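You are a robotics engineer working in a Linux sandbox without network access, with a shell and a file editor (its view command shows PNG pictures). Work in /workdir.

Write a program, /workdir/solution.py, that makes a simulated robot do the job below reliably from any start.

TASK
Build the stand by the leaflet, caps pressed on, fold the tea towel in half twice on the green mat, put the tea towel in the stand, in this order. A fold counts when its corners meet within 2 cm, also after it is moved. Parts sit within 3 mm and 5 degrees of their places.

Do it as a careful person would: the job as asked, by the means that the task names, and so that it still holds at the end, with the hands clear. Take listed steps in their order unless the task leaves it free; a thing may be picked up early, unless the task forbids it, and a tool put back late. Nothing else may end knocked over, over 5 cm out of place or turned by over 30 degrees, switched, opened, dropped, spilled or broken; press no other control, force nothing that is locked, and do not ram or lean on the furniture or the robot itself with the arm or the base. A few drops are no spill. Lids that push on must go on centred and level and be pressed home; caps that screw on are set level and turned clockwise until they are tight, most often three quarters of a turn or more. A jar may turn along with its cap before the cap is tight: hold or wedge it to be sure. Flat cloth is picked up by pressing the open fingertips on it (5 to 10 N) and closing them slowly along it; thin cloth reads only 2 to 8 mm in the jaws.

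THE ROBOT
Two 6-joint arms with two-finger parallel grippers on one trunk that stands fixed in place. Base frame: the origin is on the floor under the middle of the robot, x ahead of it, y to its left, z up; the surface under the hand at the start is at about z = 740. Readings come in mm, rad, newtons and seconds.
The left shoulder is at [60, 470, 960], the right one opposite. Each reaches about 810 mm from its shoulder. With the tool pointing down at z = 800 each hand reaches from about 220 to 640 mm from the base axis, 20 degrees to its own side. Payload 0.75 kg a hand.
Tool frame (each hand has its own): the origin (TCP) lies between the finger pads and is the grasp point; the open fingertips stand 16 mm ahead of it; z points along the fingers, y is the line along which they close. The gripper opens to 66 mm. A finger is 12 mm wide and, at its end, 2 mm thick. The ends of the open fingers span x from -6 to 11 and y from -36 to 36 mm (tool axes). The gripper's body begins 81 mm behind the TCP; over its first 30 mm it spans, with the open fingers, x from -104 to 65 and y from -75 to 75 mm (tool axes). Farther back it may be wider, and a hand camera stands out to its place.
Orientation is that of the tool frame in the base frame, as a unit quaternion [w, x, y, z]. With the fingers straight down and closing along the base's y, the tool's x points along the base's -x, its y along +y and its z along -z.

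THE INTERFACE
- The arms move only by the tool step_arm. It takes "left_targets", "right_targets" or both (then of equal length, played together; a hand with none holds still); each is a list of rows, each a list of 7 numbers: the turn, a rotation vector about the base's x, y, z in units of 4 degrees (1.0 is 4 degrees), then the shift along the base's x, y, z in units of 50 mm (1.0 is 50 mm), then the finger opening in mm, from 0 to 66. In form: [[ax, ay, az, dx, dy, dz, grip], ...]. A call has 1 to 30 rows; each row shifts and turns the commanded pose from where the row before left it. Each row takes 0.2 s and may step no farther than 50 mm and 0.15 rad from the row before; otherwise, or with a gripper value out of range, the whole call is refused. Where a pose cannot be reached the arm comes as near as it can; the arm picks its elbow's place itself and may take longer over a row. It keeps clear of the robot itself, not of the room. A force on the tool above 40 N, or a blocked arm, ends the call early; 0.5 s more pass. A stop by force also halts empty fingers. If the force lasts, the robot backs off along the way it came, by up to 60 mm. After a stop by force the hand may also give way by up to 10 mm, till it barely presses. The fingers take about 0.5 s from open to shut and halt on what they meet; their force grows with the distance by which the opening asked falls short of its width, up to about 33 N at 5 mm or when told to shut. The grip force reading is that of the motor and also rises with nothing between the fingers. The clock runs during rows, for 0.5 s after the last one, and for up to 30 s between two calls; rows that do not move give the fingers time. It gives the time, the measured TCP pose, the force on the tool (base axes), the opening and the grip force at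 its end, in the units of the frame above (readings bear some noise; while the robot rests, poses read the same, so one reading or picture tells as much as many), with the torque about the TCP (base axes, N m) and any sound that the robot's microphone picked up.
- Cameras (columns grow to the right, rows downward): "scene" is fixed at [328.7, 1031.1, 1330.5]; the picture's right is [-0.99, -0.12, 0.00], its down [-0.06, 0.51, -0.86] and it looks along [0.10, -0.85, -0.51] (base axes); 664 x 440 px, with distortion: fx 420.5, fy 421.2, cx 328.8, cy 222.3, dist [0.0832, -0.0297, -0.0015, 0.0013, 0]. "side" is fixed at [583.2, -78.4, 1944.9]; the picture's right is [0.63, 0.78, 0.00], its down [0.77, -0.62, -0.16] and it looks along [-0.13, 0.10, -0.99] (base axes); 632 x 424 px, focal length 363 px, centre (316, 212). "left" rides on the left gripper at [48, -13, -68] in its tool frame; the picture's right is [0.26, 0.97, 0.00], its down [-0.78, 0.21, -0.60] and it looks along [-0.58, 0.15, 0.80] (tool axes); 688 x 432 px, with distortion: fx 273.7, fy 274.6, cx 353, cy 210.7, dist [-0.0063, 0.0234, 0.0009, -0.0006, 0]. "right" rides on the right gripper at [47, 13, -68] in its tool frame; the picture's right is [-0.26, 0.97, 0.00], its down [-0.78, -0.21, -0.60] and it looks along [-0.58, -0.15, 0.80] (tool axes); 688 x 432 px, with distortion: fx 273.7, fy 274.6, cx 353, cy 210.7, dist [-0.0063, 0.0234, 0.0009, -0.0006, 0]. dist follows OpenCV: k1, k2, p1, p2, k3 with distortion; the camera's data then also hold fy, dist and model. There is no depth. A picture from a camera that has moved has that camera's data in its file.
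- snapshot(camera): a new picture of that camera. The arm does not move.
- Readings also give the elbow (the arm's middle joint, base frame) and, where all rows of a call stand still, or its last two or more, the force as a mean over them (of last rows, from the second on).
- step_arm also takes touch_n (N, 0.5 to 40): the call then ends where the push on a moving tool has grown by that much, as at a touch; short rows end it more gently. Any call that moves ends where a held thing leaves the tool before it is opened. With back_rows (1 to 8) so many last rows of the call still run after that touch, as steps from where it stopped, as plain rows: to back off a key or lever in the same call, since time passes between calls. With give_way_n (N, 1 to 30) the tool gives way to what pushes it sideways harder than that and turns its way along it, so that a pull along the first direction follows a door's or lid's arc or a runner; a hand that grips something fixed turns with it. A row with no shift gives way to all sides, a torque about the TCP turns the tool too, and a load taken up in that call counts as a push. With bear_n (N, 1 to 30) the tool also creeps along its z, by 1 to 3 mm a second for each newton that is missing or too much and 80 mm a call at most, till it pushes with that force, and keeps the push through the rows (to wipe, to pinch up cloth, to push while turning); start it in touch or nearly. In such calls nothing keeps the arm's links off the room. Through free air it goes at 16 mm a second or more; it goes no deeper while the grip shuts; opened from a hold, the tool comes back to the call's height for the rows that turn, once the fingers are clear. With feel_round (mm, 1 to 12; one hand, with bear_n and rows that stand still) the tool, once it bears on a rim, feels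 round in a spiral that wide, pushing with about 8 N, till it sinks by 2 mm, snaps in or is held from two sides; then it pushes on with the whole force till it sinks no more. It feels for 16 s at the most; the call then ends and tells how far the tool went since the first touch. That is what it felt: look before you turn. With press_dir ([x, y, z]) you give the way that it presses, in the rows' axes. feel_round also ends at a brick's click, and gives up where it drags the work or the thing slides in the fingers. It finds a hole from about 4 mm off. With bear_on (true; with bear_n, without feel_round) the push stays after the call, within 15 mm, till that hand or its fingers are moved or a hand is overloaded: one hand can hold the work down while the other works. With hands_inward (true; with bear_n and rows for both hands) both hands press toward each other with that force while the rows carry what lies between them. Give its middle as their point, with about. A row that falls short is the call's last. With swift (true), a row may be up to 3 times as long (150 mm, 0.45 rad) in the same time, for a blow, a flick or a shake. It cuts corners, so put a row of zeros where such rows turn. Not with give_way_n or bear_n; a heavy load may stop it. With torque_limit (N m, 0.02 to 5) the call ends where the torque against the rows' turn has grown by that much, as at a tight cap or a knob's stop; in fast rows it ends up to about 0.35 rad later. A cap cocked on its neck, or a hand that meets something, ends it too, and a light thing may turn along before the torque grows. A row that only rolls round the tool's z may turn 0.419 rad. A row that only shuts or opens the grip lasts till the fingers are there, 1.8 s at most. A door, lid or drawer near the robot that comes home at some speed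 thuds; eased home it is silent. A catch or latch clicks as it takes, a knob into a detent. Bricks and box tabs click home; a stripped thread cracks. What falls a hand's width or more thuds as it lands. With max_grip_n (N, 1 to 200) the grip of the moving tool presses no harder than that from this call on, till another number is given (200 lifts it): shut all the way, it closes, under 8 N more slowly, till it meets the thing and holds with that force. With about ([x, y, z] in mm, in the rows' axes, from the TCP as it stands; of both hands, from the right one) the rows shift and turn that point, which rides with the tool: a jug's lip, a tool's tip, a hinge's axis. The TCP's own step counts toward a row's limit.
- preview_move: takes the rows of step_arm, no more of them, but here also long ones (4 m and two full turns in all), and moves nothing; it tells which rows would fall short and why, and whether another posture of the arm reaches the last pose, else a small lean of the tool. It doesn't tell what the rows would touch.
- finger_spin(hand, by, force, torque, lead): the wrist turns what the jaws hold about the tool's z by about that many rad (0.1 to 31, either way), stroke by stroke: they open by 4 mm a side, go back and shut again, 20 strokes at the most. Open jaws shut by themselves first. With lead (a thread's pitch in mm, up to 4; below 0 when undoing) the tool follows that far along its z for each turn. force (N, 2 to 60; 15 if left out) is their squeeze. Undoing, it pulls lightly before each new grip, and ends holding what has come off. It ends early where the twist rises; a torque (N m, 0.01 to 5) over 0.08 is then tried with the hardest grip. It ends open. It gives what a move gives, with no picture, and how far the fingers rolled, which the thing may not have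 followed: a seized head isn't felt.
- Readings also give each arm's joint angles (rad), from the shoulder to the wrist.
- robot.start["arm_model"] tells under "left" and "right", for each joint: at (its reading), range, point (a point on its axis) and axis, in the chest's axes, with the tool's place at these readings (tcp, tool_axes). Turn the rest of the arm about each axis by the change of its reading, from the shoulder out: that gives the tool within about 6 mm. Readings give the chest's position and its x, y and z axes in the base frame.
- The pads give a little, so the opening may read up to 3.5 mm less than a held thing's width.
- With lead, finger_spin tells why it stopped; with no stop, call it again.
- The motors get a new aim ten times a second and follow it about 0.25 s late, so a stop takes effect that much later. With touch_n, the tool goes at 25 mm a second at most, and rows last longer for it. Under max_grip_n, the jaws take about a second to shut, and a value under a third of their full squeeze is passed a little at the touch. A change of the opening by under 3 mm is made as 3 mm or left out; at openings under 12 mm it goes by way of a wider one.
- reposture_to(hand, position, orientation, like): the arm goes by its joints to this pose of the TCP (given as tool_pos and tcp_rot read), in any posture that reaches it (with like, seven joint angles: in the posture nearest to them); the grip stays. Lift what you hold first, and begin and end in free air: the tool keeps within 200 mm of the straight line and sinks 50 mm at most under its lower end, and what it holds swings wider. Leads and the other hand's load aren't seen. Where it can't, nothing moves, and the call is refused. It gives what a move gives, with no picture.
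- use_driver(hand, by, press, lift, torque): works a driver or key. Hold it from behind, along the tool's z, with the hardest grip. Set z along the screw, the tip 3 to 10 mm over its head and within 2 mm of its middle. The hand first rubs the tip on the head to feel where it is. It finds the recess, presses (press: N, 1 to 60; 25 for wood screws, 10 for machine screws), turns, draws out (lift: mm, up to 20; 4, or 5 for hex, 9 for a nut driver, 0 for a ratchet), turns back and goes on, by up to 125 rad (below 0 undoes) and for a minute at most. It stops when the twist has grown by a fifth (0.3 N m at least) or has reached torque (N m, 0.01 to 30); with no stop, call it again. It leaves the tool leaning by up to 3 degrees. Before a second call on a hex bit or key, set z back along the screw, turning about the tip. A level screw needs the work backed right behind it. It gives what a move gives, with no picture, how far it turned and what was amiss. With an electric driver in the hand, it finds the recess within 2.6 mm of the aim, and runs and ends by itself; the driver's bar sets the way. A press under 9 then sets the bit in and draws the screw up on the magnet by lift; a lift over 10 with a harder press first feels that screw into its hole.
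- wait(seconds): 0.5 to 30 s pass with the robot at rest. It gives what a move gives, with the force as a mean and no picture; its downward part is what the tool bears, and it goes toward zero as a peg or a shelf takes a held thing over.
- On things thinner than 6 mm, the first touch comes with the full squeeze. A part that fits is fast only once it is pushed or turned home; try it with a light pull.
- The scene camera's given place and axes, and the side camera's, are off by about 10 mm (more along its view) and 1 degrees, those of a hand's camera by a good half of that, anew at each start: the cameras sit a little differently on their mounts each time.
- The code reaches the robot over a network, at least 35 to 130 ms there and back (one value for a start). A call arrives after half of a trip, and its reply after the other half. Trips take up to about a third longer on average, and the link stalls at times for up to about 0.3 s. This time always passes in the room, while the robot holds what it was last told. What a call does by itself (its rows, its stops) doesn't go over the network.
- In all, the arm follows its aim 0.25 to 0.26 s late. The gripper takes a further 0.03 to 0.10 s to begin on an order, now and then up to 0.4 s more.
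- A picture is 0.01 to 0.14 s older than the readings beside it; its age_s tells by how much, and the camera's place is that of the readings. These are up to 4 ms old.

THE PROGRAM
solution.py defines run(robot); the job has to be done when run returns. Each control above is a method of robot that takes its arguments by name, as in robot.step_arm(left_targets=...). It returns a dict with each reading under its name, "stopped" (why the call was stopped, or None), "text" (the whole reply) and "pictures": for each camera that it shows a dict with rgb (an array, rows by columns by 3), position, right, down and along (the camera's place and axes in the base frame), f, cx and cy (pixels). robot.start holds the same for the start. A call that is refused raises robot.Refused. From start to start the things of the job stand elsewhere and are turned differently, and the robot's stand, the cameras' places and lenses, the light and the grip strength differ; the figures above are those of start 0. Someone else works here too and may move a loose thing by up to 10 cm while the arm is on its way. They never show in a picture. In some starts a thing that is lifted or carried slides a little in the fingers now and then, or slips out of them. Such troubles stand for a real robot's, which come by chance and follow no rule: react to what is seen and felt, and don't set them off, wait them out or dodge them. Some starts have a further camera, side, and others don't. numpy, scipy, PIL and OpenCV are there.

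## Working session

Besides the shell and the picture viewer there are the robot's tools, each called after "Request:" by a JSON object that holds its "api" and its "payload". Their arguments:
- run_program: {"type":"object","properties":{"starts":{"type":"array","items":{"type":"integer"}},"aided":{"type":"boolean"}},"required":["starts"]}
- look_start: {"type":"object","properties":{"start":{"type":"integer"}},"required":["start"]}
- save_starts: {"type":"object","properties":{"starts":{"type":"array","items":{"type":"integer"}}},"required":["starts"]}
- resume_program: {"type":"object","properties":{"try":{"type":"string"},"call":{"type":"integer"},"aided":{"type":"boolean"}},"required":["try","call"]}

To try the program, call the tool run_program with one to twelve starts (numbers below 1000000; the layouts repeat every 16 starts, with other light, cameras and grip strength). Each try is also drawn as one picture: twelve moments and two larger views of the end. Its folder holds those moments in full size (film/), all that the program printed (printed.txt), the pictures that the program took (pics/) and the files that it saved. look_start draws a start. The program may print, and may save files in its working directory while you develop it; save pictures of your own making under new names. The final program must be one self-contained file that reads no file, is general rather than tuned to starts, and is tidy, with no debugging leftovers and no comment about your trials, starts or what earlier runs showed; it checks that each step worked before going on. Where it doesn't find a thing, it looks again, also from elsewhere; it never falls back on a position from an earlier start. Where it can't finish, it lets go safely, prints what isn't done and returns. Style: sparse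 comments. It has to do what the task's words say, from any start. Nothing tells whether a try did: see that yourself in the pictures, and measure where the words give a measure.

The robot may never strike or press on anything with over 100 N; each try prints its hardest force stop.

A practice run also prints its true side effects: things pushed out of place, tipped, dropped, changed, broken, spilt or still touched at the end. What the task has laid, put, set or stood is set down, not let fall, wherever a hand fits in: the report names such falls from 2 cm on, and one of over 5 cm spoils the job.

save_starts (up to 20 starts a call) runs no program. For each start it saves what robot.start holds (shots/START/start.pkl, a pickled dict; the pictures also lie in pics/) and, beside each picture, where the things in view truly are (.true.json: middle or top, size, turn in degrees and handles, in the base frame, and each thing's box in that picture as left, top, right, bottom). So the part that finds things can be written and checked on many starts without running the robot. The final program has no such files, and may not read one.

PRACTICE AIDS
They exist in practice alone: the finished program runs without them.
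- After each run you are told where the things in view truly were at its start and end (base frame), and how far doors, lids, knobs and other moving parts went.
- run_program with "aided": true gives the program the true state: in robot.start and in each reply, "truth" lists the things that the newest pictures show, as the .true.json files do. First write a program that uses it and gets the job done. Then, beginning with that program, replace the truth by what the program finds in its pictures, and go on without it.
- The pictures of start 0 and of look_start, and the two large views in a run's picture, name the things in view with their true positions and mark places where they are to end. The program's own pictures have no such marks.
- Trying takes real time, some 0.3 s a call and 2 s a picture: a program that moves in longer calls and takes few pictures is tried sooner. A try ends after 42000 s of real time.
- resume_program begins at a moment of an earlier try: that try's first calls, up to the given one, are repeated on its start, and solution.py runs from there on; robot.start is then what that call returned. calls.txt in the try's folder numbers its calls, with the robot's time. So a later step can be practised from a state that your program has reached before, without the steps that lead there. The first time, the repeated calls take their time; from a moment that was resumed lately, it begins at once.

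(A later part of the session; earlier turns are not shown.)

```bash
cd /workdir && python3 - <<'E'
exec(open('dev/ed.py').read())
f='src/g_build.py'
sub(f,("""            pose = self.measure(right, FALLEN, self.shove(right, pose, (gap - 35) * self.stand[:3, 1]))
""","""            self.shove(right, at_height(apply(pose, [0, 15, 0]), TABLE + 9), (gap - 45) * self.stand[:3, 1])
            pose = self.measure(right, FALLEN, shifted(pose, (gap - 40) * self.stand[:3, 1]))
"""))
sub('src/f_hand.py',("    def free_hands(self):",'''    def shove(self, arm, point, by):
        """Presses the open fingertips on a flat thing and slides it."""
        pose = leaned(arm, tip_pose(point, handy(arm, point, bearing(by))), point)
        self.travel(arm, raised(pose, 60), raised(pose, 20), opening=OPEN)
        self.move(arm, pose, speed=30)
        self.move_together({arm: [pose] * 3}, speed=0, push={arm: -6 * UP})
        self.move_together({arm: [shifted(pose, by)]}, speed=40, push={arm: -6 * UP})
        self.move(arm, raised(arm.pose, 60), speed=80)

    def free_hands(self):'''))
E
grep -n "TOWEL" src/e_find.py | head -2; sed -i 's/way = {234: 1, 236: -1, 238: 1, 240: -1}/way = {252: -1, 256: -1}/' dev/e64.py; python3 dev/build.py dev/devtools.py dev/e64.py
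```

```text
9:MAT, TOWEL, STRIP, FOLDED = np.array([[170.0, 240.0], [140.0, 200.0], [70.0, 200.0], [70.0, 100.0]])
```

Request:
{"api": "run_program", "payload": {"starts": [246,247,248,249,250,251,252,253,254,255,256,257], "aided": true}}

```text
start 246: the program ran to its end; ended at 1742 s after 1093 calls; force stops 0; side effects: none; picture: runs/143_start246/film.png
truly, at the start (base frame, mm): stand middle [431.0, -323.0, 779.0], turned -76.0 degrees; long slat middle [296.0, 457.0, 754.0], turned -89.0 degrees; long slat middle [339.0, 457.0, 754.0], turned -89.0 degrees; long slat middle [382.0, 378.0, 754.0], turned 90.0 degrees; long slat middle [424.0, 459.0, 754.0], turned -89.0 degrees; short slat middle [466.0, 499.0, 754.0], turned -89.0 degrees; short slat middle [512.0, 545.0, 754.0], turned 90.0 degrees; short slat middle [552.0, 500.0, 754.0], turned -89.0 degrees; short slat middle [673.0, 525.0, 745.0], turned 80.0 degrees; price board middle [431.0, -323.0, 778.0], turned -76.0 degrees; dowel cap middle [503.0, 283.0, 751.0], turned 13.0 degrees; dowel cap middle [605.0, 349.0, 758.0], turned -93.0 degrees; tea towel middle [361.0, 25.0, 740.0], its own corners [[247.0, 251.0, 741.0], [213.0, -147.0, 708.0], [467.0, -194.0, 741.0], [520.0, 204.0, 741.0]], 100% lying open; green mat top [435.0, 30.0, 740.0], turned -90.0 degrees; stand top [431.0, -323.0, 752.0], turned -76.0 degrees; slat board middle [446.0, 459.0, 744.0], turned -89.0 degrees
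truly, at the end (base frame, mm): stand middle [423.0, -325.0, 779.0], turned -74.0 degrees; long slat middle [451.0, -421.0, 757.0], turned -164.0 degrees; long slat middle [397.0, -228.0, 757.0], turned -164.0 degrees; long slat middle [450.0, -422.0, 779.0], turned 16.0 degrees; long slat middle [396.0, -228.0, 779.0], turned -164.0 degrees; short slat middle [549.0, -290.0, 768.0], turned -74.0 degrees; short slat middle [299.0, -360.0, 768.0], turned 106.0 degrees; short slat middle [549.0, -290.0, 790.0], turned -74.0 degrees; short slat middle [297.0, -360.0, 790.0], turned -74.0 degrees; price board middle [548.0, -290.0, 822.0], turned -74.0 degrees; dowel cap middle [325.0, -457.0, 806.0], turned 18.0 degrees; dowel cap middle [271.0, -264.0, 806.0], turned -150.0 degrees; tea towel middle [424.0, -319.0, 757.0], its own corners [[312.0, -271.0, 753.0], [328.0, -284.0, 765.0], [321.0, -284.0, 759.0], [319.0, -277.0, 755.0]], 27% lying open; green mat top [435.0, 30.0, 740.0], turned -90.0 degrees; stand top [423.0, -325.0, 752.0], turned -74.0 degrees; slat board middle [446.0, 459.0, 744.0], turned -89.0 degrees

start 247: the program ran to its end; ended at 2013 s after 1221 calls; force stops 0; side effects: none; picture: runs/143_start247/film.png
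truly, at the start (base frame, mm): stand middle [449.0, -460.0, 779.0], turned -70.0 degrees; long slat middle [282.0, 308.0, 754.0], turned -89.0 degrees; long slat middle [325.0, 309.0, 754.0], turned -89.0 degrees; long slat middle [368.0, 309.0, 754.0], turned -89.0 degrees; long slat middle [411.0, 310.0, 754.0], turned -89.0 degrees; short slat middle [453.0, 350.0, 754.0], turned -89.0 degrees; short slat middle [496.0, 351.0, 754.0], turned -89.0 degrees; short slat middle [539.0, 351.0, 754.0], turned -89.0 degrees; short slat middle [745.0, 324.0, 745.0], turned -96.0 degrees; price board middle [449.0, -460.0, 778.0], turned -70.0 degrees; dowel cap middle [508.0, 181.0, 758.0], turned -2.0 degrees; dowel cap middle [688.0, 157.0, 749.0], turned 123.0 degrees; tea towel middle [411.0, -118.0, 741.0], its own corners [[320.0, 117.0, 741.0], [229.0, -273.0, 741.0], [496.0, -346.0, 741.0], [588.0, 44.0, 741.0]], 100% lying open; green mat top [435.0, -120.0, 740.0], turned -90.0 degrees; stand top [449.0, -460.0, 752.0], turned -70.0 degrees; slat board middle [432.0, 310.0, 744.0], turned -89.0 degrees
truly, at the end (base frame, mm): stand middle [435.0, -459.0, 779.0], turned -66.0 degrees; long slat middle [476.0, -550.0, 757.0], turned -156.0 degrees; long slat middle [395.0, -368.0, 757.0], turned -156.0 degrees; long slat middle [477.0, -550.0, 779.0], turned -156.0 degrees; long slat middle [395.0, -367.0, 779.0], turned -156.0 degrees; short slat middle [553.0, -405.0, 768.0], turned 114.0 degrees; short slat middle [316.0, -512.0, 768.0], turned 114.0 degrees; short slat middle [554.0, -406.0, 790.0], turned 114.0 degrees; short slat middle [316.0, -512.0, 790.0], turned 114.0 degrees; price board middle [554.0, -406.0, 822.0], turned -66.0 degrees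; dowel cap middle [358.0, -603.0, 806.0], turned -106.0 degrees; dowel cap middle [276.0, -421.0, 806.0], turned 43.0 degrees; tea towel middle [439.0, -453.0, 758.0], its own corners [[321.0, -429.0, 753.0], [335.0, -437.0, 763.0], [330.0, -435.0, 760.0], [329.0, -435.0, 755.0]], 26% lying open; green mat top [435.0, -120.0, 740.0], turned -90.0 degrees; stand top [435.0, -459.0, 752.0], turned -66.0 degrees; slat board middle [432.0, 310.0, 744.0], turned -89.0 degrees

start 248: the program ran to its end; ended at 1781 s after 1030 calls; force stops 0; side effects: none; picture: runs/143_start248/film.png
truly, at the start (base frame, mm): stand middle [429.0, -386.0, 779.0], turned -69.0 degrees; long slat middle [285.0, 395.0, 754.0], turned -90.0 degrees; long slat middle [328.0, 395.0, 754.0], turned -90.0 degrees; long slat middle [731.0, 380.0, 745.0], turned 57.0 degrees; long slat middle [413.0, 395.0, 754.0], turned -90.0 degrees; short slat middle [456.0, 435.0, 754.0], turned -90.0 degrees; short slat middle [500.0, 463.0, 754.0], turned -95.0 degrees; short slat middle [542.0, 435.0, 754.0], turned -90.0 degrees; short slat middle [585.0, 435.0, 754.0], turned -90.0 degrees; price board middle [429.0, -386.0, 778.0], turned -69.0 degrees; dowel cap middle [480.0, 270.0, 758.0], turned -90.0 degrees; dowel cap middle [523.0, 274.0, 758.0], turned 10.0 degrees; tea towel middle [408.0, -51.0, 741.0], its own corners [[208.0, 103.0, 737.0], [332.0, -279.0, 741.0], [599.0, -202.0, 741.0], [474.0, 179.0, 741.0]], 100% lying open; green mat top [435.0, -20.0, 740.0], turned -90.0 degrees; stand top [429.0, -386.0, 752.0], turned -69.0 degrees; slat board middle [435.0, 395.0, 744.0], turned -90.0 degrees
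truly, at the end (base frame, mm): stand middle [417.0, -385.0, 779.0], turned -67.0 degrees; long slat middle [457.0, -477.0, 757.0], turned -156.0 degrees; long slat middle [378.0, -293.0, 757.0], turned -157.0 degrees; long slat middle [377.0, -293.0, 779.0], turned -157.0 degrees; long slat middle [458.0, -477.0, 779.0], turned -156.0 degrees; short slat middle [538.0, -334.0, 768.0], turned -67.0 degrees; short slat middle [298.0, -438.0, 768.0], turned -67.0 degrees; short slat middle [538.0, -334.0, 790.0], turned -67.0 degrees; short slat middle [298.0, -437.0, 790.0], turned -67.0 degrees; price board middle [537.0, -334.0, 822.0], turned -67.0 degrees; dowel cap middle [338.0, -529.0, 806.0], turned 172.0 degrees; dowel cap middle [258.0, -345.0, 806.0], turned -48.0 degrees; tea towel middle [420.0, -385.0, 758.0], its own corners [[305.0, -361.0, 753.0], [316.0, -361.0, 765.0], [311.0, -358.0, 759.0], [312.0, -364.0, 755.0]], 25% lying open; green mat top [435.0, -20.0, 740.0], turned -90.0 degrees; stand top [417.0, -385.0, 752.0], turned -67.0 degrees; slat board middle [435.0, 395.0, 744.0], turned -90.0 degrees

start 249: the program ran to its end; ended at 1817 s after 1103 calls; force stops 0; side effects: none; picture: runs/143_start249/film.png
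truly, at the start (base frame, mm): stand middle [501.0, -383.0, 779.0], turned -77.0 degrees; long slat middle [338.0, 394.0, 754.0], turned -93.0 degrees; long slat middle [381.0, 392.0, 754.0], turned -93.0 degrees; long slat middle [423.0, 390.0, 754.0], turned -93.0 degrees; long slat middle [466.0, 388.0, 754.0], turned -93.0 degrees; short slat middle [511.0, 426.0, 754.0], turned -93.0 degrees; short slat middle [754.0, 363.0, 745.0], turned 103.0 degrees; short slat middle [596.0, 421.0, 754.0], turned -93.0 degrees; short slat middle [639.0, 419.0, 754.0], turned -93.0 degrees; price board middle [501.0, -383.0, 778.0], turned -77.0 degrees; dowel cap middle [548.0, 357.0, 758.0], turned 177.0 degrees; dowel cap middle [642.0, 241.0, 758.0], turned -170.0 degrees; tea towel middle [525.0, -4.0, 741.0], its own corners [[364.0, 190.0, 741.0], [401.0, -208.0, 741.0], [677.0, -194.0, 741.0], [640.0, 206.0, 741.0]], 100% lying open; green mat top [485.0, -20.0, 740.0], turned -90.0 degrees; stand top [501.0, -383.0, 752.0], turned -77.0 degrees; slat board middle [488.0, 387.0, 744.0], turned -93.0 degrees
truly, at the end (base frame, mm): stand middle [489.0, -383.0, 779.0], turned -73.0 degrees; long slat middle [519.0, -478.0, 757.0], turned -163.0 degrees; long slat middle [460.0, -287.0, 757.0], turned -163.0 degrees; long slat middle [519.0, -479.0, 779.0], turned -163.0 degrees; long slat middle [460.0, -287.0, 779.0], turned -163.0 degrees; short slat middle [612.0, -345.0, 768.0], turned -73.0 degrees; short slat middle [364.0, -422.0, 790.0], turned 107.0 degrees; short slat middle [365.0, -421.0, 768.0], turned -73.0 degrees; short slat middle [614.0, -346.0, 790.0], turned -73.0 degrees; price board middle [613.0, -345.0, 822.0], turned -73.0 degrees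; dowel cap middle [335.0, -326.0, 806.0], turned 114.0 degrees; dowel cap middle [394.0, -517.0, 806.0], turned 99.0 degrees; tea towel middle [498.0, -382.0, 758.0], its own corners [[385.0, -356.0, 753.0], [389.0, -349.0, 766.0], [387.0, -353.0, 758.0], [393.0, -362.0, 755.0]], 26% lying open; green mat top [485.0, -20.0, 740.0], turned -90.0 degrees; stand top [489.0, -383.0, 752.0], turned -73.0 degrees; slat board middle [487.0, 387.0, 744.0], turned -93.0 degrees

start 250: the program ran to its end; ended at 2164 s after 1311 calls; force stops 0; side effects: none; picture: runs/143_start250/film.png
truly, at the start (base frame, mm): stand middle [441.0, -409.0, 779.0], turned -89.0 degrees; long slat middle [285.0, 395.0, 754.0], turned -90.0 degrees; long slat middle [328.0, 395.0, 754.0], turned -90.0 degrees; long slat middle [371.0, 395.0, 754.0], turned -90.0 degrees; long slat middle [413.0, 395.0, 754.0], turned -90.0 degrees; short slat middle [456.0, 435.0, 754.0], turned -90.0 degrees; short slat middle [499.0, 435.0, 754.0], turned -90.0 degrees; short slat middle [630.0, 238.0, 753.0], turned -7.0 degrees; short slat middle [728.0, 476.0, 745.0], turned -80.0 degrees; price board middle [441.0, -409.0, 778.0], turned -89.0 degrees; dowel cap middle [480.0, 270.0, 758.0], turned -90.0 degrees; dowel cap middle [655.0, 333.0, 749.0], turned 128.0 degrees; tea towel middle [415.0, -22.0, 741.0], its own corners [[251.0, 170.0, 741.0], [294.0, -228.0, 741.0], [570.0, -210.0, 741.0], [528.0, 189.0, 741.0]], 100% lying open; green mat top [435.0, -20.0, 740.0], turned -90.0 degrees; stand top [441.0, -409.0, 752.0], turned -89.0 degrees; slat board middle [435.0, 395.0, 744.0], turned -90.0 degrees
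truly, at the end (base frame, mm): stand middle [434.0, -407.0, 779.0], turned -87.0 degrees; long slat middle [439.0, -507.0, 757.0], turned -177.0 degrees; long slat middle [429.0, -308.0, 757.0], turned -177.0 degrees; long slat middle [439.0, -508.0, 779.0], turned -177.0 degrees; long slat middle [428.0, -307.0, 779.0], turned -177.0 degrees; short slat middle [563.0, -400.0, 768.0], turned -87.0 degrees; short slat middle [304.0, -415.0, 768.0], turned -87.0 degrees; short slat middle [564.0, -401.0, 790.0], turned -87.0 degrees; short slat middle [303.0, -414.0, 790.0], turned -87.0 degrees; price board middle [563.0, -400.0, 822.0], turned -87.0 degrees; dowel cap middle [309.0, -514.0, 806.0], turned 173.0 degrees; dowel cap middle [298.0, -314.0, 806.0], turned 54.0 degrees; tea towel middle [444.0, -410.0, 758.0], its own corners [[351.0, -360.0, 753.0], [352.0, -342.0, 763.0], [347.0, -345.0, 756.0], [352.0, -358.0, 754.0]], 27% lying open; green mat top [435.0, -20.0, 740.0], turned -90.0 degrees; stand top [434.0, -407.0, 752.0], turned -87.0 degrees; slat board middle [435.0, 395.0, 744.0], turned -90.0 degrees

start 251: the program ran to its end; ended at 1805 s after 1089 calls; force stops 1, the hardest at 40 N; side effects: none; picture: runs/143_start251/film.png
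truly, at the start (base frame, mm): stand middle [446.0, -311.0, 779.0], turned -92.0 degrees; long slat middle [307.0, 431.0, 754.0], turned -80.0 degrees; long slat middle [349.0, 439.0, 754.0], turned -80.0 degrees; long slat middle [391.0, 447.0, 754.0], turned -80.0 degrees; long slat middle [433.0, 454.0, 754.0], turned -80.0 degrees; short slat middle [468.0, 502.0, 754.0], turned -80.0 degrees; short slat middle [510.0, 509.0, 754.0], turned -80.0 degrees; short slat middle [552.0, 517.0, 754.0], turned -80.0 degrees; short slat middle [639.0, 469.0, 751.0], turned -72.0 degrees; price board middle [446.0, -311.0, 778.0], turned -92.0 degrees; dowel cap middle [578.0, 361.0, 758.0], turned 63.0 degrees; dowel cap middle [614.0, 301.0, 749.0], turned -111.0 degrees; tea towel middle [456.0, 2.0, 741.0], its own corners [[274.0, 176.0, 741.0], [357.0, -210.0, 762.0], [628.0, -169.0, 741.0], [547.0, 223.0, 741.0]], 100% lying open; green mat top [435.0, 30.0, 740.0], turned -90.0 degrees; stand top [446.0, -311.0, 752.0], turned -92.0 degrees; slat board middle [455.0, 458.0, 744.0], turned -80.0 degrees
truly, at the end (base frame, mm): stand middle [435.0, -311.0, 779.0], turned -90.0 degrees; long slat middle [436.0, -411.0, 757.0], turned -180.0 degrees; long slat middle [435.0, -210.0, 757.0], turned -180.0 degrees; long slat middle [436.0, -410.0, 779.0], turned -180.0 degrees; long slat middle [435.0, -210.0, 779.0], turned -180.0 degrees; short slat middle [565.0, -310.0, 768.0], turned -90.0 degrees; short slat middle [306.0, -311.0, 768.0], turned -90.0 degrees; short slat middle [566.0, -311.0, 790.0], turned -90.0 degrees; short slat middle [304.0, -311.0, 790.0], turned -90.0 degrees; price board middle [566.0, -311.0, 822.0], turned -90.0 degrees;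 dowel cap middle [305.0, -211.0, 806.0], turned 6.0 degrees; dowel cap middle [305.0, -411.0, 806.0], turned 166.0 degrees; tea towel middle [444.0, -309.0, 757.0], its own corners [[341.0, -247.0, 753.0], [352.0, -249.0, 765.0], [348.0, -249.0, 758.0], [349.0, -260.0, 755.0]], 25% lying open; green mat top [435.0, 30.0, 740.0], turned -90.0 degrees; stand top [435.0, -311.0, 752.0], turned -90.0 degrees; slat board middle [455.0, 458.0, 744.0], turned -80.0 degrees

start 252: the program ran to its end; ended at 2220 s after 1348 calls; force stops 0; side effects: none; picture: runs/143_start252/film.png
truly, at the start (base frame, mm): stand middle [481.0, -457.0, 779.0], turned -79.0 degrees; long slat middle [315.0, 302.0, 745.0], turned 96.0 degrees; long slat middle [391.0, 348.0, 754.0], turned -82.0 degrees; long slat middle [434.0, 354.0, 754.0], turned -82.0 degrees; long slat middle [476.0, 360.0, 754.0], turned -82.0 degrees; short slat middle [513.0, 406.0, 754.0], turned -82.0 degrees; short slat middle [555.0, 412.0, 754.0], turned -82.0 degrees; short slat middle [597.0, 418.0, 754.0], turned -82.0 degrees; short slat middle [680.0, 393.0, 751.0], turned -69.0 degrees; price board middle [481.0, -457.0, 778.0], turned -79.0 degrees; dowel cap middle [575.0, 238.0, 758.0], turned -51.0 degrees; dowel cap middle [651.0, 239.0, 758.0], turned 46.0 degrees; tea towel middle [481.0, -37.0, 741.0], its own corners [[408.0, 201.0, 757.0], [288.0, -178.0, 741.0], [550.0, -270.0, 741.0], [668.0, 112.0, 741.0]], 100% lying open; green mat top [485.0, -70.0, 740.0], turned -90.0 degrees; stand top [481.0, -457.0, 752.0], turned -79.0 degrees; slat board middle [497.0, 364.0, 744.0], turned -82.0 degrees
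truly, at the end (base frame, mm): stand middle [464.0, -456.0, 779.0], turned -77.0 degrees; long slat middle [487.0, -554.0, 757.0], turned 13.0 degrees; long slat middle [442.0, -360.0, 757.0], turned -167.0 degrees; long slat middle [487.0, -555.0, 779.0], turned -167.0 degrees; long slat middle [442.0, -359.0, 779.0], turned -167.0 degrees; short slat middle [591.0, -427.0, 768.0], turned -77.0 degrees; short slat middle [338.0, -487.0, 768.0], turned -77.0 degrees; short slat middle [591.0, -427.0, 790.0], turned -77.0 degrees; short slat middle [337.0, -487.0, 790.0], turned 103.0 degrees; price board middle [591.0, -427.0, 822.0], turned 103.0 degrees; dowel cap middle [361.0, -584.0, 806.0], turned -153.0 degrees; dowel cap middle [314.0, -389.0, 806.0], turned -20.0 degrees; tea towel middle [470.0, -455.0, 758.0], its own corners [[360.0, -413.0, 753.0], [370.0, -418.0, 764.0], [364.0, -415.0, 757.0], [368.0, -420.0, 755.0]], 26% lying open; green mat top [485.0, -70.0, 740.0], turned -90.0 degrees; stand top [464.0, -456.0, 752.0], turned -77.0 degrees; slat board middle [497.0, 364.0, 744.0], turned -82.0 degrees

start 253: the program ran to its end; ended at 1739 s after 1033 calls; force stops 0; side effects: none; picture: runs/143_start253/film.png
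truly, at the start (base frame, mm): stand middle [410.0, -343.0, 779.0], turned -89.0 degrees; long slat middle [281.0, 477.0, 754.0], turned -93.0 degrees; long slat middle [324.0, 475.0, 754.0], turned -93.0 degrees; long slat middle [366.0, 473.0, 754.0], turned -93.0 degrees; long slat middle [409.0, 470.0, 754.0], turned -93.0 degrees; short slat middle [745.0, 437.0, 745.0], turned 68.0 degrees; short slat middle [497.0, 506.0, 754.0], turned -93.0 degrees; short slat middle [539.0, 504.0, 754.0], turned -93.0 degrees; short slat middle [582.0, 502.0, 754.0], turned -93.0 degrees; price board middle [410.0, -343.0, 778.0], turned -89.0 degrees; dowel cap middle [452.0, 323.0, 758.0], turned -36.0 degrees; dowel cap middle [568.0, 325.0, 758.0], turned 119.0 degrees; tea towel middle [412.0, -15.0, 741.0], its own corners [[233.0, 163.0, 741.0], [309.0, -231.0, 742.0], [582.0, -189.0, 741.0], [507.0, 205.0, 741.0]], 100% lying open; green mat top [435.0, 30.0, 740.0], turned -90.0 degrees; stand top [410.0, -343.0, 752.0], turned -89.0 degrees
truly, at the end (base frame, mm): stand middle [404.0, -342.0, 779.0], turned -88.0 degrees; long slat middle [408.0, -441.0, 757.0], turned -178.0 degrees; long slat middle [401.0, -242.0, 757.0], turned -178.0 degrees; long slat middle [408.0, -441.0, 779.0], turned -178.0 degrees; long slat middle [401.0, -242.0, 779.0], turned -177.0 degrees; short slat middle [273.0, -347.0, 790.0], turned -88.0 degrees; short slat middle [534.0, -337.0, 768.0], turned -88.0 degrees; short slat middle [275.0, -347.0, 768.0], turned -88.0 degrees; short slat middle [534.0, -336.0, 790.0], turned -88.0 degrees; price board middle [534.0, -337.0, 822.0], turned -88.0 degrees; dowel cap middle [278.0, -447.0, 806.0], turned -123.0 degrees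; dowel cap middle [270.0, -247.0, 806.0], turned 67.0 degrees; tea towel middle [414.0, -343.0, 759.0], its own corners [[314.0, -290.0, 753.0], [315.0, -282.0, 763.0], [319.0, -279.0, 757.0], [325.0, -294.0, 755.0]], 25% lying open; green mat top [435.0, 30.0, 740.0], turned -90.0 degrees; stand top [404.0, -342.0, 752.0], turned -88.0 degrees; slat board middle [431.0, 469.0, 744.0], turned -93.0 degrees

start 254: the program ran to its end; ended at 2218 s after 1336 calls; force stops 0; side effects: none; picture: runs/143_start254/film.png
truly, at the start (base frame, mm): stand middle [426.0, -362.0, 779.0], turned -79.0 degrees; long slat middle [308.0, 405.0, 755.0], turned -89.0 degrees; long slat middle [351.0, 406.0, 754.0], turned -90.0 degrees; long slat middle [394.0, 351.0, 754.0], turned -89.0 degrees; long slat middle [436.0, 406.0, 754.0], turned -90.0 degrees; short slat middle [479.0, 447.0, 754.0], turned -90.0 degrees; short slat middle [522.0, 447.0, 754.0], turned -90.0 degrees; short slat middle [564.0, 447.0, 754.0], turned -90.0 degrees; short slat middle [603.0, 493.0, 754.0], turned -91.0 degrees; price board middle [426.0, -362.0, 778.0], turned -79.0 degrees; dowel cap middle [503.0, 300.0, 758.0], turned 128.0 degrees; dowel cap middle [581.0, 302.0, 758.0], turned -156.0 degrees; tea towel middle [418.0, 38.0, 741.0], its own corners [[313.0, 266.0, 750.0], [246.0, -128.0, 741.0], [517.0, -184.0, 741.0], [583.0, 211.0, 741.0]], 100% lying open; green mat top [435.0, -20.0, 740.0], turned -90.0 degrees; stand top [426.0, -362.0, 752.0], turned -79.0 degrees; slat board middle [458.0, 406.0, 744.0], turned -90.0 degrees
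truly, at the end (base frame, mm): stand middle [413.0, -363.0, 779.0], turned -77.0 degrees; long slat middle [436.0, -460.0, 757.0], turned -167.0 degrees; long slat middle [391.0, -266.0, 757.0], turned -167.0 degrees; long slat middle [435.0, -460.0, 779.0], turned -167.0 degrees; long slat middle [392.0, -266.0, 779.0], turned -167.0 degrees; short slat middle [541.0, -335.0, 768.0], turned -77.0 degrees; short slat middle [287.0, -393.0, 768.0], turned -77.0 degrees; short slat middle [540.0, -335.0, 790.0], turned -77.0 degrees; short slat middle [286.0, -393.0, 790.0], turned -77.0 degrees; price board middle [540.0, -334.0, 822.0], turned -77.0 degrees; dowel cap middle [309.0, -490.0, 806.0], turned 30.0 degrees; dowel cap middle [264.0, -295.0, 806.0], turned 148.0 degrees; tea towel middle [421.0, -361.0, 757.0], its own corners [[310.0, -307.0, 753.0], [317.0, -325.0, 766.0], [315.0, -323.0, 757.0], [318.0, -325.0, 755.0]], 26% lying open; green mat top [435.0, -20.0, 740.0], turned -90.0 degrees; stand top [413.0, -363.0, 752.0], turned -77.0 degrees; slat board middle [458.0, 406.0, 744.0], turned -90.0 degrees

start 255: the program ran to its end; ended at 2016 s after 1188 calls; force stops 0; side effects: none; picture: runs/143_start255/film.png
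truly, at the start (base frame, mm): stand middle [499.0, -368.0, 779.0], turned -113.0 degrees; long slat middle [344.0, 441.0, 754.0], turned -88.0 degrees; long slat middle [387.0, 443.0, 754.0], turned -88.0 degrees; long slat middle [429.0, 444.0, 754.0], turned -88.0 degrees; long slat middle [472.0, 445.0, 754.0], turned -88.0 degrees; short slat middle [514.0, 486.0, 754.0], turned -88.0 degrees; short slat middle [557.0, 487.0, 754.0], turned -88.0 degrees; short slat middle [604.0, 345.0, 754.0], turned -86.0 degrees; short slat middle [642.0, 490.0, 754.0], turned -88.0 degrees; price board middle [499.0, -368.0, 778.0], turned -113.0 degrees; dowel cap middle [540.0, 296.0, 758.0], turned -163.0 degrees; dowel cap middle [734.0, 379.0, 749.0], turned -129.0 degrees; tea towel middle [481.0, -11.0, 741.0], its own corners [[366.0, 214.0, 741.0], [316.0, -185.0, 741.0], [590.0, -229.0, 741.0], [640.0, 169.0, 741.0]], 100% lying open; green mat top [485.0, 30.0, 740.0], turned -90.0 degrees; stand top [499.0, -368.0, 752.0], turned -113.0 degrees
truly, at the end (base frame, mm): stand middle [490.0, -368.0, 779.0], turned -112.0 degrees; long slat middle [452.0, -461.0, 757.0], turned 158.0 degrees; long slat middle [528.0, -275.0, 757.0], turned 158.0 degrees; long slat middle [452.0, -462.0, 779.0], turned 158.0 degrees; long slat middle [528.0, -276.0, 779.0], turned 158.0 degrees; short slat middle [610.0, -417.0, 768.0], turned -112.0 degrees; short slat middle [369.0, -320.0, 768.0], turned -112.0 degrees; short slat middle [611.0, -417.0, 790.0], turned -112.0 degrees; short slat middle [369.0, -320.0, 790.0], turned -112.0 degrees; price board middle [611.0, -416.0, 822.0], turned -112.0 degrees; dowel cap middle [332.0, -412.0, 806.0], turned 123.0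 degrees; dowel cap middle [407.0, -227.0, 806.0], turned 167.0 degrees; tea towel middle [500.0, -373.0, 758.0], its own corners [[434.0, -280.0, 753.0], [439.0, -274.0, 765.0], [439.0, -272.0, 755.0], [441.0, -294.0, 755.0]], 26% lying open; green mat top [485.0, 30.0, 740.0], turned -90.0 degrees; stand top [490.0, -368.0, 752.0], turned -112.0 degrees; slat board middle [494.0, 446.0, 744.0], turned -88.0 degrees

start 256: the program ran to its end; ended at 1734 s after 1061 calls; force stops 0; side effects: none; picture: runs/143_start256/film.png
truly, at the start (base frame, mm): stand middle [499.0, -344.0, 779.0], turned -98.0 degrees; long slat middle [328.0, 432.0, 754.0], turned -87.0 degrees; long slat middle [371.0, 435.0, 754.0], turned -87.0 degrees; long slat middle [414.0, 437.0, 754.0], turned -87.0 degrees; long slat middle [457.0, 440.0, 754.0], turned -87.0 degrees; short slat middle [497.0, 482.0, 754.0], turned -87.0 degrees; short slat middle [540.0, 484.0, 754.0], turned -87.0 degrees; short slat middle [583.0, 486.0, 754.0], turned -87.0 degrees; short slat middle [628.0, 520.0, 754.0], turned 86.0 degrees; price board middle [499.0, -344.0, 778.0], turned -98.0 degrees; dowel cap middle [514.0, 295.0, 758.0], turned -160.0 degrees; dowel cap middle [628.0, 310.0, 758.0], turned -46.0 degrees; tea towel middle [433.0, 32.0, 741.0], its own corners [[327.0, 261.0, 741.0], [262.0, -134.0, 733.0], [532.0, -190.0, 741.0], [599.0, 205.0, 741.0]], 100% lying open; green mat top [485.0, 30.0, 740.0], turned -90.0 degrees; stand top [499.0, -344.0, 752.0], turned -98.0 degrees; slat board middle [478.0, 441.0, 744.0], turned -87.0 degrees
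truly, at the end (base frame, mm): stand middle [496.0, -345.0, 779.0], turned -97.0 degrees; long slat middle [482.0, -444.0, 757.0], turned 173.0 degrees; long slat middle [509.0, -246.0, 757.0], turned 172.0 degrees; long slat middle [301.0, 27.0, 749.0], turned -89.0 degrees; long slat middle [457.0, 440.0, 754.0], turned -87.0 degrees; short slat middle [625.0, -362.0, 768.0], turned -97.0 degrees; short slat middle [367.0, -328.0, 768.0], turned -97.0 degrees; short slat middle [583.0, 486.0, 754.0], turned -87.0 degrees; short slat middle [628.0, 520.0, 754.0], turned 86.0 degrees; price board middle [471.0, -532.0, 766.0], turned 173.0 degrees; dowel cap middle [354.0, -427.0, 806.0], turned 122.0 degrees; dowel cap middle [380.0, -229.0, 808.0], turned -101.0 degrees; tea towel middle [514.0, -354.0, 757.0], its own corners [[421.0, -290.0, 753.0], [427.0, -276.0, 764.0], [428.0, -271.0, 753.0], [431.0, -294.0, 755.0]], 27% lying open; green mat top [485.0, 30.0, 740.0], turned -90.0 degrees; stand top [496.0, -345.0, 752.0], turned -97.0 degrees; slat board middle [478.0, 441.0, 744.0], turned -87.0 degrees
Stopped at part 5 of the stand: the left hand missed a tipped long slat. Not done: part 5 of the stand, part 6 of the stand, part 7 of the stand, part 8 of the stand, topple, part 9 of the stand.

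start 257: the program ran to its end; ended at 1974 s after 1163 calls; force stops 0; side effects: none; picture: runs/143_start257/film.png
truly, at the start (base frame, mm): stand middle [416.0, -447.0, 779.0], turned -88.0 degrees; long slat middle [296.0, 313.0, 755.0], turned -88.0 degrees; long slat middle [339.0, 315.0, 755.0], turned -88.0 degrees; long slat middle [381.0, 316.0, 755.0], turned -88.0 degrees; long slat middle [424.0, 317.0, 755.0], turned -88.0 degrees; short slat middle [466.0, 358.0, 755.0], turned -88.0 degrees; short slat middle [746.0, 321.0, 745.0], turned 77.0 degrees; short slat middle [554.0, 219.0, 755.0], turned -89.0 degrees; short slat middle [638.0, 433.0, 745.0], turned -80.0 degrees; price board middle [416.0, -447.0, 778.0], turned -88.0 degrees; dowel cap middle [470.0, 206.0, 759.0], turned -132.0 degrees; dowel cap middle [596.0, 246.0, 759.0], turned -10.0 degrees; tea towel middle [420.0, -58.0, 741.0], its own corners [[224.0, 102.0, 741.0], [339.0, -283.0, 741.0], [607.0, -213.0, 741.0], [492.0, 171.0, 740.0]], 100% lying open; green mat top [435.0, -70.0, 740.0], turned -90.0 degrees; stand top [416.0, -447.0, 752.0], turned -88.0 degrees; slat board middle [446.0, 317.0, 745.0], turned -88.0 degrees
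truly, at the end (base frame, mm): stand middle [405.0, -444.0, 779.0], turned -86.0 degrees; long slat middle [414.0, -543.0, 757.0], turned -175.0 degrees; long slat middle [398.0, -344.0, 757.0], turned -176.0 degrees; long slat middle [413.0, -543.0, 779.0], turned -175.0 degrees; long slat middle [398.0, -344.0, 779.0], turned -175.0 degrees; short slat middle [534.0, -433.0, 768.0], turned -85.0 degrees; short slat middle [275.0, -453.0, 790.0], turned 94.0 degrees; short slat middle [275.0, -454.0, 768.0], turned -85.0 degrees; short slat middle [535.0, -434.0, 790.0], turned -86.0 degrees; price board middle [535.0, -434.0, 822.0], turned -86.0 degrees; dowel cap middle [283.0, -554.0, 806.0], turned 126.0 degrees; dowel cap middle [268.0, -354.0, 806.0], turned -73.0 degrees; tea towel middle [402.0, -441.0, 758.0], its own corners [[303.0, -385.0, 753.0], [315.0, -386.0, 768.0], [307.0, -381.0, 763.0], [307.0, -386.0, 758.0]], 25% lying open; green mat top [435.0, -70.0, 740.0], turned -90.0 degrees; stand top [405.0, -444.0, 752.0], turned -86.0 degrees; slat board middle [443.0, 317.0, 744.0], turned -89.0 degrees
```

```bash
cd /workdir/dev && python3 t103.py laid1,done,jogged,stowed,final 143; python3 t119.py 143 | sort -k3,3 -s | cut -c5-; for d in ../runs/143_*; do echo $d | cut -c18-; grep -E "TROUBLE|STOP.*force" $d/log.txt | cut -c1-150; done; python3 t116.py 143 | sed 's/  */ /g' | cut -d' ' -f2,6-
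```

```text
246 |L   0  -7 R   6  -2 |s   1   4   5 e  -3  -3 -21 z12 w25:41 |s  -0   1   3 e  -1   6  -7 z11 w15:43 |s  -5 -12 -12 e -10 -10 -28 z13 w33:41 |s  -7 -15 -16 e  -6  -6 -13 z12 w24:41
247 |L   3  -4 R  11   5 |s   1  -1  -8 e  -0 -13 -18 z 9 w22:41 |s   1  -1  -9 e  -0  -6  -9 z 9 w16:41 |s  -9  -8 -11 e -12 -20 -29 z10 w32:41 |s  -9  -9 -13 e  -5  -6 -10 z10 w19:41
248 |L   2  -4 R   9   6 |s   3   8   3 e  -4 -15 -27 z 8 w29:41 |s   3   8   3 e  -2  -6 -10 z10 w15:41 |s  -7  -2  -5 e -12 -16 -23 z10 w26:41 |s  -5   1  -4 e  -6  -7 -10 z12 w16:41
249 |L   2  -5 R   8   2 |s   1   7   3 e  -4  -9 -29 z 9 w31:41 |s  -3   4   4 e   3   7  -2 z11 w13:42 |s  -9   3   5 e  -6  -3 -19 z11 w23:41 |s  -8   2   5 e  -6  -3  -6 z13 w17:42
250 |L   5  -4 R  14   5 |s   7  12  -4 e  -2  -7 -31 z20 w37:41 |s   4  12  16 e   3   4 -10 z10 w21:41 |s   1  16  17 e  -6  -4 -21 z 8 w28:41 |s   2  15  18 e  -1   5  -0 z10 w21:41
251 |L   0  -6 R  12   2 |s  -2   2 -10 e  -3  -6 -19 z 8 w23:41 |s  -2   4   3 e  -1  -1  -7 z10 w13:41 |s -13  -3  -4 e  -7  -6 -18 z10 w21:41 |s -13  -2  -2 e  -8  -7 -11 z12 w16:41
252 |L  -1  -4 R  10   2 |s   2   8   3 e  -5  -9 -28 z 9 w30:41 |s  -2   5   1 e   1   5  -3 z 8 w10:43 |s -10  -4  -9 e  -8  -8 -21 z11 w25:41 |s  -9  -3  -7 e  -6  -3  -9 z11 w16:41
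253 |L   0  -7 R   7  -2 |s   2  12   8 e  -8 -11 -27 z10 w30:41 |s   1  10   7 e   1  -0  -6 z13 w16:41 |s  -2  14  13 e -16 -13 -23 z12 w29:41 |s  -4  11   8 e -11  -5  -1 z10 w18:42
254 |L  -1  -7 R   4  -2 |s  -1   2  -2 e  -6  -9 -28 z 9 w29:41 |s  -9  -8  -9 e   8  12   3 z 9 w15:31 |s -19 -18 -19 e  -3  -0 -11 z10 w25:41 |s -19 -17 -19 e  -5  -2  -4 z13 w23:41
255 |L  -3  -3 R  11   5 |s  -2  12   3 e  -6  -1 -17 z11 w20:41 |s  -3  11   4 e  -5   2  -5 z10 w16:32 |s -10  10   7 e -11  -5 -13 z 8 w20:32 |s -10   9   8 e -12  -1  -2 z12 w22:42
256 |L   2  -2 R  12   7 |s   1  16  -1 e  -3   3   4 z12 w19:43 |s   1  15   9 e  -3   2   3 z11 w16:31 |s  -3  21  15 e -11  -5  -5 z10 w24:32 |s  -2  20  15 e -11  -4  -3 z11 w23:32
257 |L   2  -3 R   6   4 |s  -1  12   6 e  -4 -11 -24 z11 w27:41 |s  -2  12   6 e   0   1  -6 z11 w14:32 |s  -5   2  -1 e  -7 -11 -27 z11 w29:41 |s  -1   4  -1 e  -4  -4 -12 z15 w19:41
246 l short 16 moved    0   1   2   9  z    5  14  tip z 1.8 pitch  0
246 l short 10 moved   -2  -1   5   3  z    4  11  tip z 2.6 pitch  0
247 l short 18 moved    7   7  14  16  z    6   9  tip z 1.2 pitch  0
248 l short 22 moved    6   8  15  23  z    5  10  tip z 1.3 pitch  0
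249 l short 26 moved    6  14  19  23  z    6   6  tip z 1.6 pitch  0
249 l short 16 moved    5   5   8  13  z    5   7  tip z 0.7 pitch  0
249 l short 12 moved    6   5   6   8  z    4  11  tip z 0.6 pitch  0
250 l short 24 moved    0  -2  -2   2  z    5   8  tip z 0.4 pitch 15
250 l short 22 moved    6  13  19  25  z    4  10  tip z 2.2 pitch  0
251 l short 16 moved   -1   0  -3  -6  z    7  16  tip z 0.8 pitch  8
251 l short 18 moved    2   3   9  19  z    6  10  tip z 1.1 pitch  0
252 l short 24 moved    9  17  22  26  z    5  13  tip z 2.2 pitch  0
252 l short 12 moved    5   3   6  13  z    4   8  tip z 2.1 pitch  0
253 l short 24 moved    2  11  13  23  z    4  13  tip z 1.3 pitch  0
254 l short 24 moved    8  24  26  28  z    9  11  tip z 1.2 pitch  0
254 l short 16 moved   16  16  17  18  z   11  14  tip z 0.9 pitch  0
254 l short 14 moved    8   6  10  17  z    5   9  tip z 0.6 pitch  0
255 l short 18 moved    5   6   8  17  z    4  10  tip z 2.6 pitch  0
256 l short  0 moved   -1  -1  -2  -3  z    3  11  tip z 0.8 pitch 20
257 l short 22 moved    3   7  15  21  z    5  11  tip z 2.1 pitch  0
246 r short 24 moved   12  16  15  26  z    6  12  tip z 2.7 pitch -2
247 r short 24 moved   14  20  28  31  z    7  10  tip z -0.1 pitch -18
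248 r short 20 moved   11  17  21  25  z    6  12  tip z 3.2 pitch -12
249 r short 18 moved   16  15  16  29  z    5  13  tip z 2.9 pitch -8
250 r short 16 moved    3   7  10  21  z    3  10  tip z 2.4 pitch -2
251 r short 14 moved   13  12  12  20  z    5  12  tip z 3.8 pitch  0
252 r short 14 moved   11  11  15  22  z    4  11  tip z 1.9 pitch 10
253 r short 18 moved    8  12  15  28  z    4  10  tip z 1.9 pitch  0
254 r short 10 moved    9   9   9  17  z    4  13  tip z 2.1 pitch -5
255 r short 12 moved    8   8  11  18  z    2  12  tip z 2.6 pitch  0
257 r short 24 moved   21  23  27  34  z   10  15  tip z 2.1 pitch -10
246
TROUBLE 423 a move was stopped: stopped in row 8 (right hand): the held thing left the tool; the commanded pose is now the measured one | add fetch_an
247
248
249
TROUBLE 166 the right hand missed a long slat | add fetch_and_mount take_to_mount take
250
251
   STOP stopped in row 3 (left hand): the force on the tool passed its limit at 40 N (the readings are from after the stop); the commanded pose is now
TROUBLE 207 the left hand missed a long slat | add fetch_and_mount pass_slat hand_over take
TROUBLE 604 a move was stopped: stopped in row 5 (right hand): the held thing left the tool; the commanded pose is now the measured one | add fetch_an
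252
TROUBLE 165 a move was stopped: stopped in row 6 (right hand): the held thing left the tool; the commanded pose is now the measured one | add fetch_an
TROUBLE 518 a move was stopped: stopped in row 6 (right hand): the held thing left the tool; the commanded pose is now the measured one | add fetch_an
253
254
255
256
TROUBLE 356 a move was stopped: stopped in row 5 (right hand): the held thing left the tool; the commanded pose is now the measured one | add fetch_an
TROUBLE 436 a move was stopped: stopped in row 16 (left hand): the held thing left the tool; the commanded pose is now the measured one | add fetch_an
TROUBLE 485 the left hand missed a tipped long slat | add fetch_and_mount pass_slat hand_over take
TROUBLE 535 the left hand missed a tipped long slat | add fetch_and_mount pass_slat hand_over take
TROUBLE 580 the left hand missed a tipped long slat | add fetch_and_mount pass_slat hand_over take
TROUBLE 628 the left hand missed a tipped long slat | add fetch_and_mount pass_slat hand_over take
TROUBLE 675 the left hand missed a tipped long slat | add fetch_and_mount pass_slat hand_over take
257
TROUBLE 210 a move was stopped: stopped in row 6 (right hand): the held thing left the tool; the commanded pose is now the measured one | add fetch_an
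TROUBLE 253 it found no way there; nothing moved | add fetch_and_mount pass_slat hand_over take grasp travel move move_together follow send resync aim
TROUBLE 280 a move was stopped: out of reach | add fetch_and_mount pass_slat survey_parts survey look travel move move_together
246 z750 w 22.4 x -2.7 y 0.1 z 13.7 | in -1.1 -0.1 | t 3.0 0.2 -0.6 -9.5 SNAP
246 z749 w 22.4 x -2.2 y -0.2 z 14.1 | in -0.5 0.3 | t 2.9 0.3 0.1 -9.2 SNAP
247 w 22.6 x -1.0 y 1.1 z 14.1 | in 0.1 -0.2 | t 3.3 1.6 -0.1 -11.0 SNAP
247 w 22.6 x -1.2 y -0.5 z 13.5 | in 0.3 -0.2 | t 3.1 0.8 0.3 -9.8 SNAP
248 z749 w 22.4 x -3.5 y -1.6 z 13.3 | in 0.5 -0.3 | t 18.0 1.6 -0.5 -10.9 
248 z749 w 22.6 x -2.7 y 0.0 z 13.9 | in 0.3 0.2 | t 3.4 0.5 1.7 -9.9 SNAP
249 z749 w 22.4 x -1.6 y 2.7 z 14.5 | in 0.6 -0.4 | t 8.1 2.7 0.1 -12.2 SNAP
249 z749 w 22.4 x -1.8 y -0.2 z 14.2 | in 0.9 -0.4 | t 17.2 -1.5 0.2 -0.7 
249 z749 w 22.4 x -1.8 y -0.2 z 14.2 | in 0.9 -0.3 | t 3.1 2.1 1.5 -11.7 SNAP
250 z750 w 22.6 x -2.3 y -0.3 z 13.7 | in 0.2 -0.5 | t 2.9 0.8 -0.1 -9.1 SNAP
250 z750 w 22.6 x -3.1 y 1.6 z 13.9 | in -0.5 0.4 | t 17.8 1.1 0.2 -7.9 
251 z749 w 22.5 x -2.8 y -1.0 z 12.7 | in 0.7 -0.6 | t 3.2 1.7 0.4 -11.6 SNAP
251 z747 w 22.2 x -2.2 y -1.8 z 13.0 | in 0.7 0.3 | t 3.6 1.6 2.6 -10.7 
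252 w 22.7 x -3.7 y 0.8 z 13.3 | in -0.1 0.1 | t 3.0 0.6 -0.5 -10.5 SNAP
252 w 22.4 x -1.6 y -1.0 z 14.6 | in 0.2 0.1 | t 3.4 0.7 0.7 -10.4 SNAP
253 z750 w 22.6 x -3.1 y -0.6 z 11.8 | in -0.8 -0.1 | t 3.5 0.8 -0.1 -9.6 SNAP
253 z750 w 22.6 x -3.9 y 1.2 z 13.5 | in -0.1 0.8 | t 3.1 0.2 0.9 -10.9 SNAP
254 z749 w 22.4 x -1.8 y -1.5 z 13.7 | in 0.6 0.3 | t 13.3 3.5 -7.7 -0.8 
254 z749 w 22.4 x -1.8 y -1.5 z 13.7 | in 0.8 0.1 | t 3.2 1.7 0.3 -11.9 SNAP
254 z749 w 22.4 x -1.3 y -0.5 z 14.2 | in 0.6 0.4 | t 3.0 0.7 0.9 -10.7 SNAP
255 z747 w 22.6 x -2.8 y 0.9 z 12.7 | in -1.0 0.0 | t 17.9 2.2 0.9 -10.4 
255 z748 w 22.6 x -1.3 y -0.3 z 14.0 | in -2.6 0.7 | t 17.8 0.8 -0.1 -8.4 
256 z768 w 22.3 x -1.3 y -0.4 z 14.4 | in -0.7 0.3 | t 17.8 0.1 -0.5 -7.7 
256 z767 w 22.3 x -2.4 y -0.5 z 14.9 | in -1.4 0.9 | t 17.4 -0.6 -0.1 -5.5 
257 w 22.6 x -0.7 y -0.5 z 13.9 | in 0.5 0.1 | t 4.5 1.9 -0.5 -11.0 SNAP
257 w 22.6 x -1.2 y -1.2 z 12.6 | in 0.3 0.2 | t 3.3 1.2 0.8 -11.5 SNAP
```

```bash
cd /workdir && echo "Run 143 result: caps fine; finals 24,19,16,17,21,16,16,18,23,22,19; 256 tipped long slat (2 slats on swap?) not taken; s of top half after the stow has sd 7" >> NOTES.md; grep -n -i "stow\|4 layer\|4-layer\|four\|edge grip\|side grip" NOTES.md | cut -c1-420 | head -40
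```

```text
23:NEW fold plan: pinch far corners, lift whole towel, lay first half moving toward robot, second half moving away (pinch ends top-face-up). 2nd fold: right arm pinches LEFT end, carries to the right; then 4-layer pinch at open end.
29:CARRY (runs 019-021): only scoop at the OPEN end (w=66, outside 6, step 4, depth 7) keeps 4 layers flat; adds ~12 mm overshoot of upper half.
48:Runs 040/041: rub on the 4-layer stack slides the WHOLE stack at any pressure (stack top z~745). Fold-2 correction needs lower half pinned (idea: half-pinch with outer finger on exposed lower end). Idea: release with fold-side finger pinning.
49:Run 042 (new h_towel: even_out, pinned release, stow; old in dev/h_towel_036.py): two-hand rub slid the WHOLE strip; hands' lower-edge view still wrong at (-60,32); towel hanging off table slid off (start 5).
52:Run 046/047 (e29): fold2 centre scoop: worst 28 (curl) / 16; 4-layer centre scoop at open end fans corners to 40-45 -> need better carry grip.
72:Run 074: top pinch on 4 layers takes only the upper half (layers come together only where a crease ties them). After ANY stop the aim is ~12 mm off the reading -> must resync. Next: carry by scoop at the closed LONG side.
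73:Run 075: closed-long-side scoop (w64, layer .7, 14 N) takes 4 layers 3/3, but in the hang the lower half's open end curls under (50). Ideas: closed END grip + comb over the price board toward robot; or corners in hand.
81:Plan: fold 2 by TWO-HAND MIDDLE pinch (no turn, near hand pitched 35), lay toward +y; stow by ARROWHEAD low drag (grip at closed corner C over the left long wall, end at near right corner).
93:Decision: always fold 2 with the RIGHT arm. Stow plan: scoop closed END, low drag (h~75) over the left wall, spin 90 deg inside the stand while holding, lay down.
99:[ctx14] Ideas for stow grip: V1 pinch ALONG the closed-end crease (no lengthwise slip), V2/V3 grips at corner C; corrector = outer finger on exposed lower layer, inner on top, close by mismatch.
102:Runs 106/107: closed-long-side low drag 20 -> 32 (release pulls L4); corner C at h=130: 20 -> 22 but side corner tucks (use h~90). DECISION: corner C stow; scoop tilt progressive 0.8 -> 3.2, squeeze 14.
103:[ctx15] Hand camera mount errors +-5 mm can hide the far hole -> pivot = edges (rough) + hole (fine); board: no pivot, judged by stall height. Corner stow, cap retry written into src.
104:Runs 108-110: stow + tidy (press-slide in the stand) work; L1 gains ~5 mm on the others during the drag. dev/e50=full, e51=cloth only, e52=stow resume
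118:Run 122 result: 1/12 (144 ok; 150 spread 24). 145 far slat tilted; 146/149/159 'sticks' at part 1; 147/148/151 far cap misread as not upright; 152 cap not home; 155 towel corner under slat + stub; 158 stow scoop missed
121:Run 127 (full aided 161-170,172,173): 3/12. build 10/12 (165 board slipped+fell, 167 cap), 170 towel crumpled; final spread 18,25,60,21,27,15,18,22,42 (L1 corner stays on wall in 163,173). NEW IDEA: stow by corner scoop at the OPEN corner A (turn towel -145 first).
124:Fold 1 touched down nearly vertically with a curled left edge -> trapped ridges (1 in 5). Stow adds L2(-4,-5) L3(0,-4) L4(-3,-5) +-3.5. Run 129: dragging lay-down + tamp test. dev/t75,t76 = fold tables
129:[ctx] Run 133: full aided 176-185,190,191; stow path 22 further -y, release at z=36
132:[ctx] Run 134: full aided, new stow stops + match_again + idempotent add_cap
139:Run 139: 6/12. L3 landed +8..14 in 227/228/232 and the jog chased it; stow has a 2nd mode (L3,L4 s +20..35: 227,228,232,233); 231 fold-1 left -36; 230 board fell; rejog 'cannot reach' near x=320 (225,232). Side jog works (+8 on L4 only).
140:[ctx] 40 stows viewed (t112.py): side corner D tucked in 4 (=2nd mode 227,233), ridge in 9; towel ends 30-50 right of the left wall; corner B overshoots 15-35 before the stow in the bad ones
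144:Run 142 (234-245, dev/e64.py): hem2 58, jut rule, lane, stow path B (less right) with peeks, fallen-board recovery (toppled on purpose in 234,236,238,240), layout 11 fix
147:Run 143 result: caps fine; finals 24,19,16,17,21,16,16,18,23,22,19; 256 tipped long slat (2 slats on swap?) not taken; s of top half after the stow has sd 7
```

```bash
cd /workdir/dev && cat devtools.py | head -80; sed -n 1,200p lib.py | grep -n "^def " 
```

```text
def watch(rig, arm, target, heading, distance, tilt):
    rig.travel(arm, view_pose(arm, target, heading, distance, 10, tilt), opening=66)
    rig.watcher = arm.name

def peek(rig, tag, cams=('scene',)):
    cams = ([rig.watcher] if getattr(rig, 'watcher', None) else []) + list(cams)
    for c in cams:
        r = rig.robot.snapshot(camera=c); rig.calls += 1
        keep('peek', tag, c, packed(r['pictures'][c]['rgb']))
    rig.truth = r.get('truth')
    for t in rig.truth or []:
        if t['name'] == 'tea towel':
            c = np.array(t['own_corners'])
            f = lambda v: str(np.round(v).astype(int).tolist()).replace(' ', '')
            say('PEEK', rig.calls, tag, f(c), 'gaps', f(c[3] - c[0]), f(c[2] - c[1]), *(['second', f(c[0] - c[1]), f(c[3] - c[2]), 'worst', round(max(norm(a - b) for a in c for b in c))] if norm(c[0] - c[1]) < 100 else []))
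            return np.array(t['own_corners'])

def run_number():
    import os
    return int(os.path.basename(os.getcwd()).split('_')[0])

def start_number():
    import os
    return int(os.path.basename(os.getcwd()).split('start')[1].split('_')[0])

def checkpoint(job, tag):
    state = {k: v for k, v in vars(job).items() if k not in ('robot', 'reply', 'left', 'right', 'arms', 'built', 'slats', 'truth')}
    state.update(built=len(job.built), left=vars(job.left), right=vars(job.right))
    pickle.dump(state, open(f'state_{job.calls}.pkl', 'wb')); say('CHECKPOINT', tag, job.calls, 't', job.clock)

def restored(cls, robot, run, call):
    class R:
        start = pickle.load(open(f'/workdir/shots/{start_number() % 16}/start.pkl', 'rb'))
    job = cls(R); job.robot = robot
    state = pickle.load(open(f'/workdir/runs/{run:03d}_start{start_number()}/state_{call}.pkl', 'rb'))
    for arm in job.arms: vars(arm).update(state.pop(arm.name))
    vars(job).update(state); job.built = LEAFLET[:job.built]
    return job
7:def start(s): return pickle.load(open(f'/workdir/shots/{s%16}/start.pkl','rb'))
8:def rundir(r): return glob.glob(f'/workdir/runs/{r}')[0] if '/' not in r else r
9:def records(r,kind=None):
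23:def tints(r):
33:def shots(r,tag=None,tint=True):
44:def grid(ims,fn='/workdir/view/a.png',cols=2,scale=1,labels=None):
53:def dots(im,uv,c=(0,255,0),r=1):
56:def truth_things(s):
62:def overlay(s,things):
73:def peeks(r,cam='scene',box=None): 
76:def draw_fit(im,shape,pose,s):
82:def xyy(p): return np.r_[p[:3,3],deg(bearing(p[:3,0]))]
83:def ortho(s,c,half,cell=0.33,z=741.,gain=True):
88:def towel_of(s):
91:def raw_records(r):
96:def shot_of(e):
```

```bash
cd /workdir/dev && cat > t122.py <<'E'
# watcher peeks of the stow: RUN_startS...
from lib import *
ims=[];lab=[]
for r in sys.argv[1:]:
    P=[e for e in raw_records(r) if e[0]=='peek' and e[2]=='left' and e[1] in('stow','stowed')]
    for k in (0,1,2,3,4,6):
        im=P[k][3]; im=cv2.imdecode(np.frombuffer(im,np.uint8),1) if not hasattr(im,'shape') or im.ndim<3 else im
        ims.append(im[20:330,170:500]); lab.append(r[-3:]+' %d'%k)
grid(ims,cols=6,labels=lab,scale=0.95)
E
python3 t122.py 143_start246 143_start250 143_start253 143_start252
```

```text
(no output)
```

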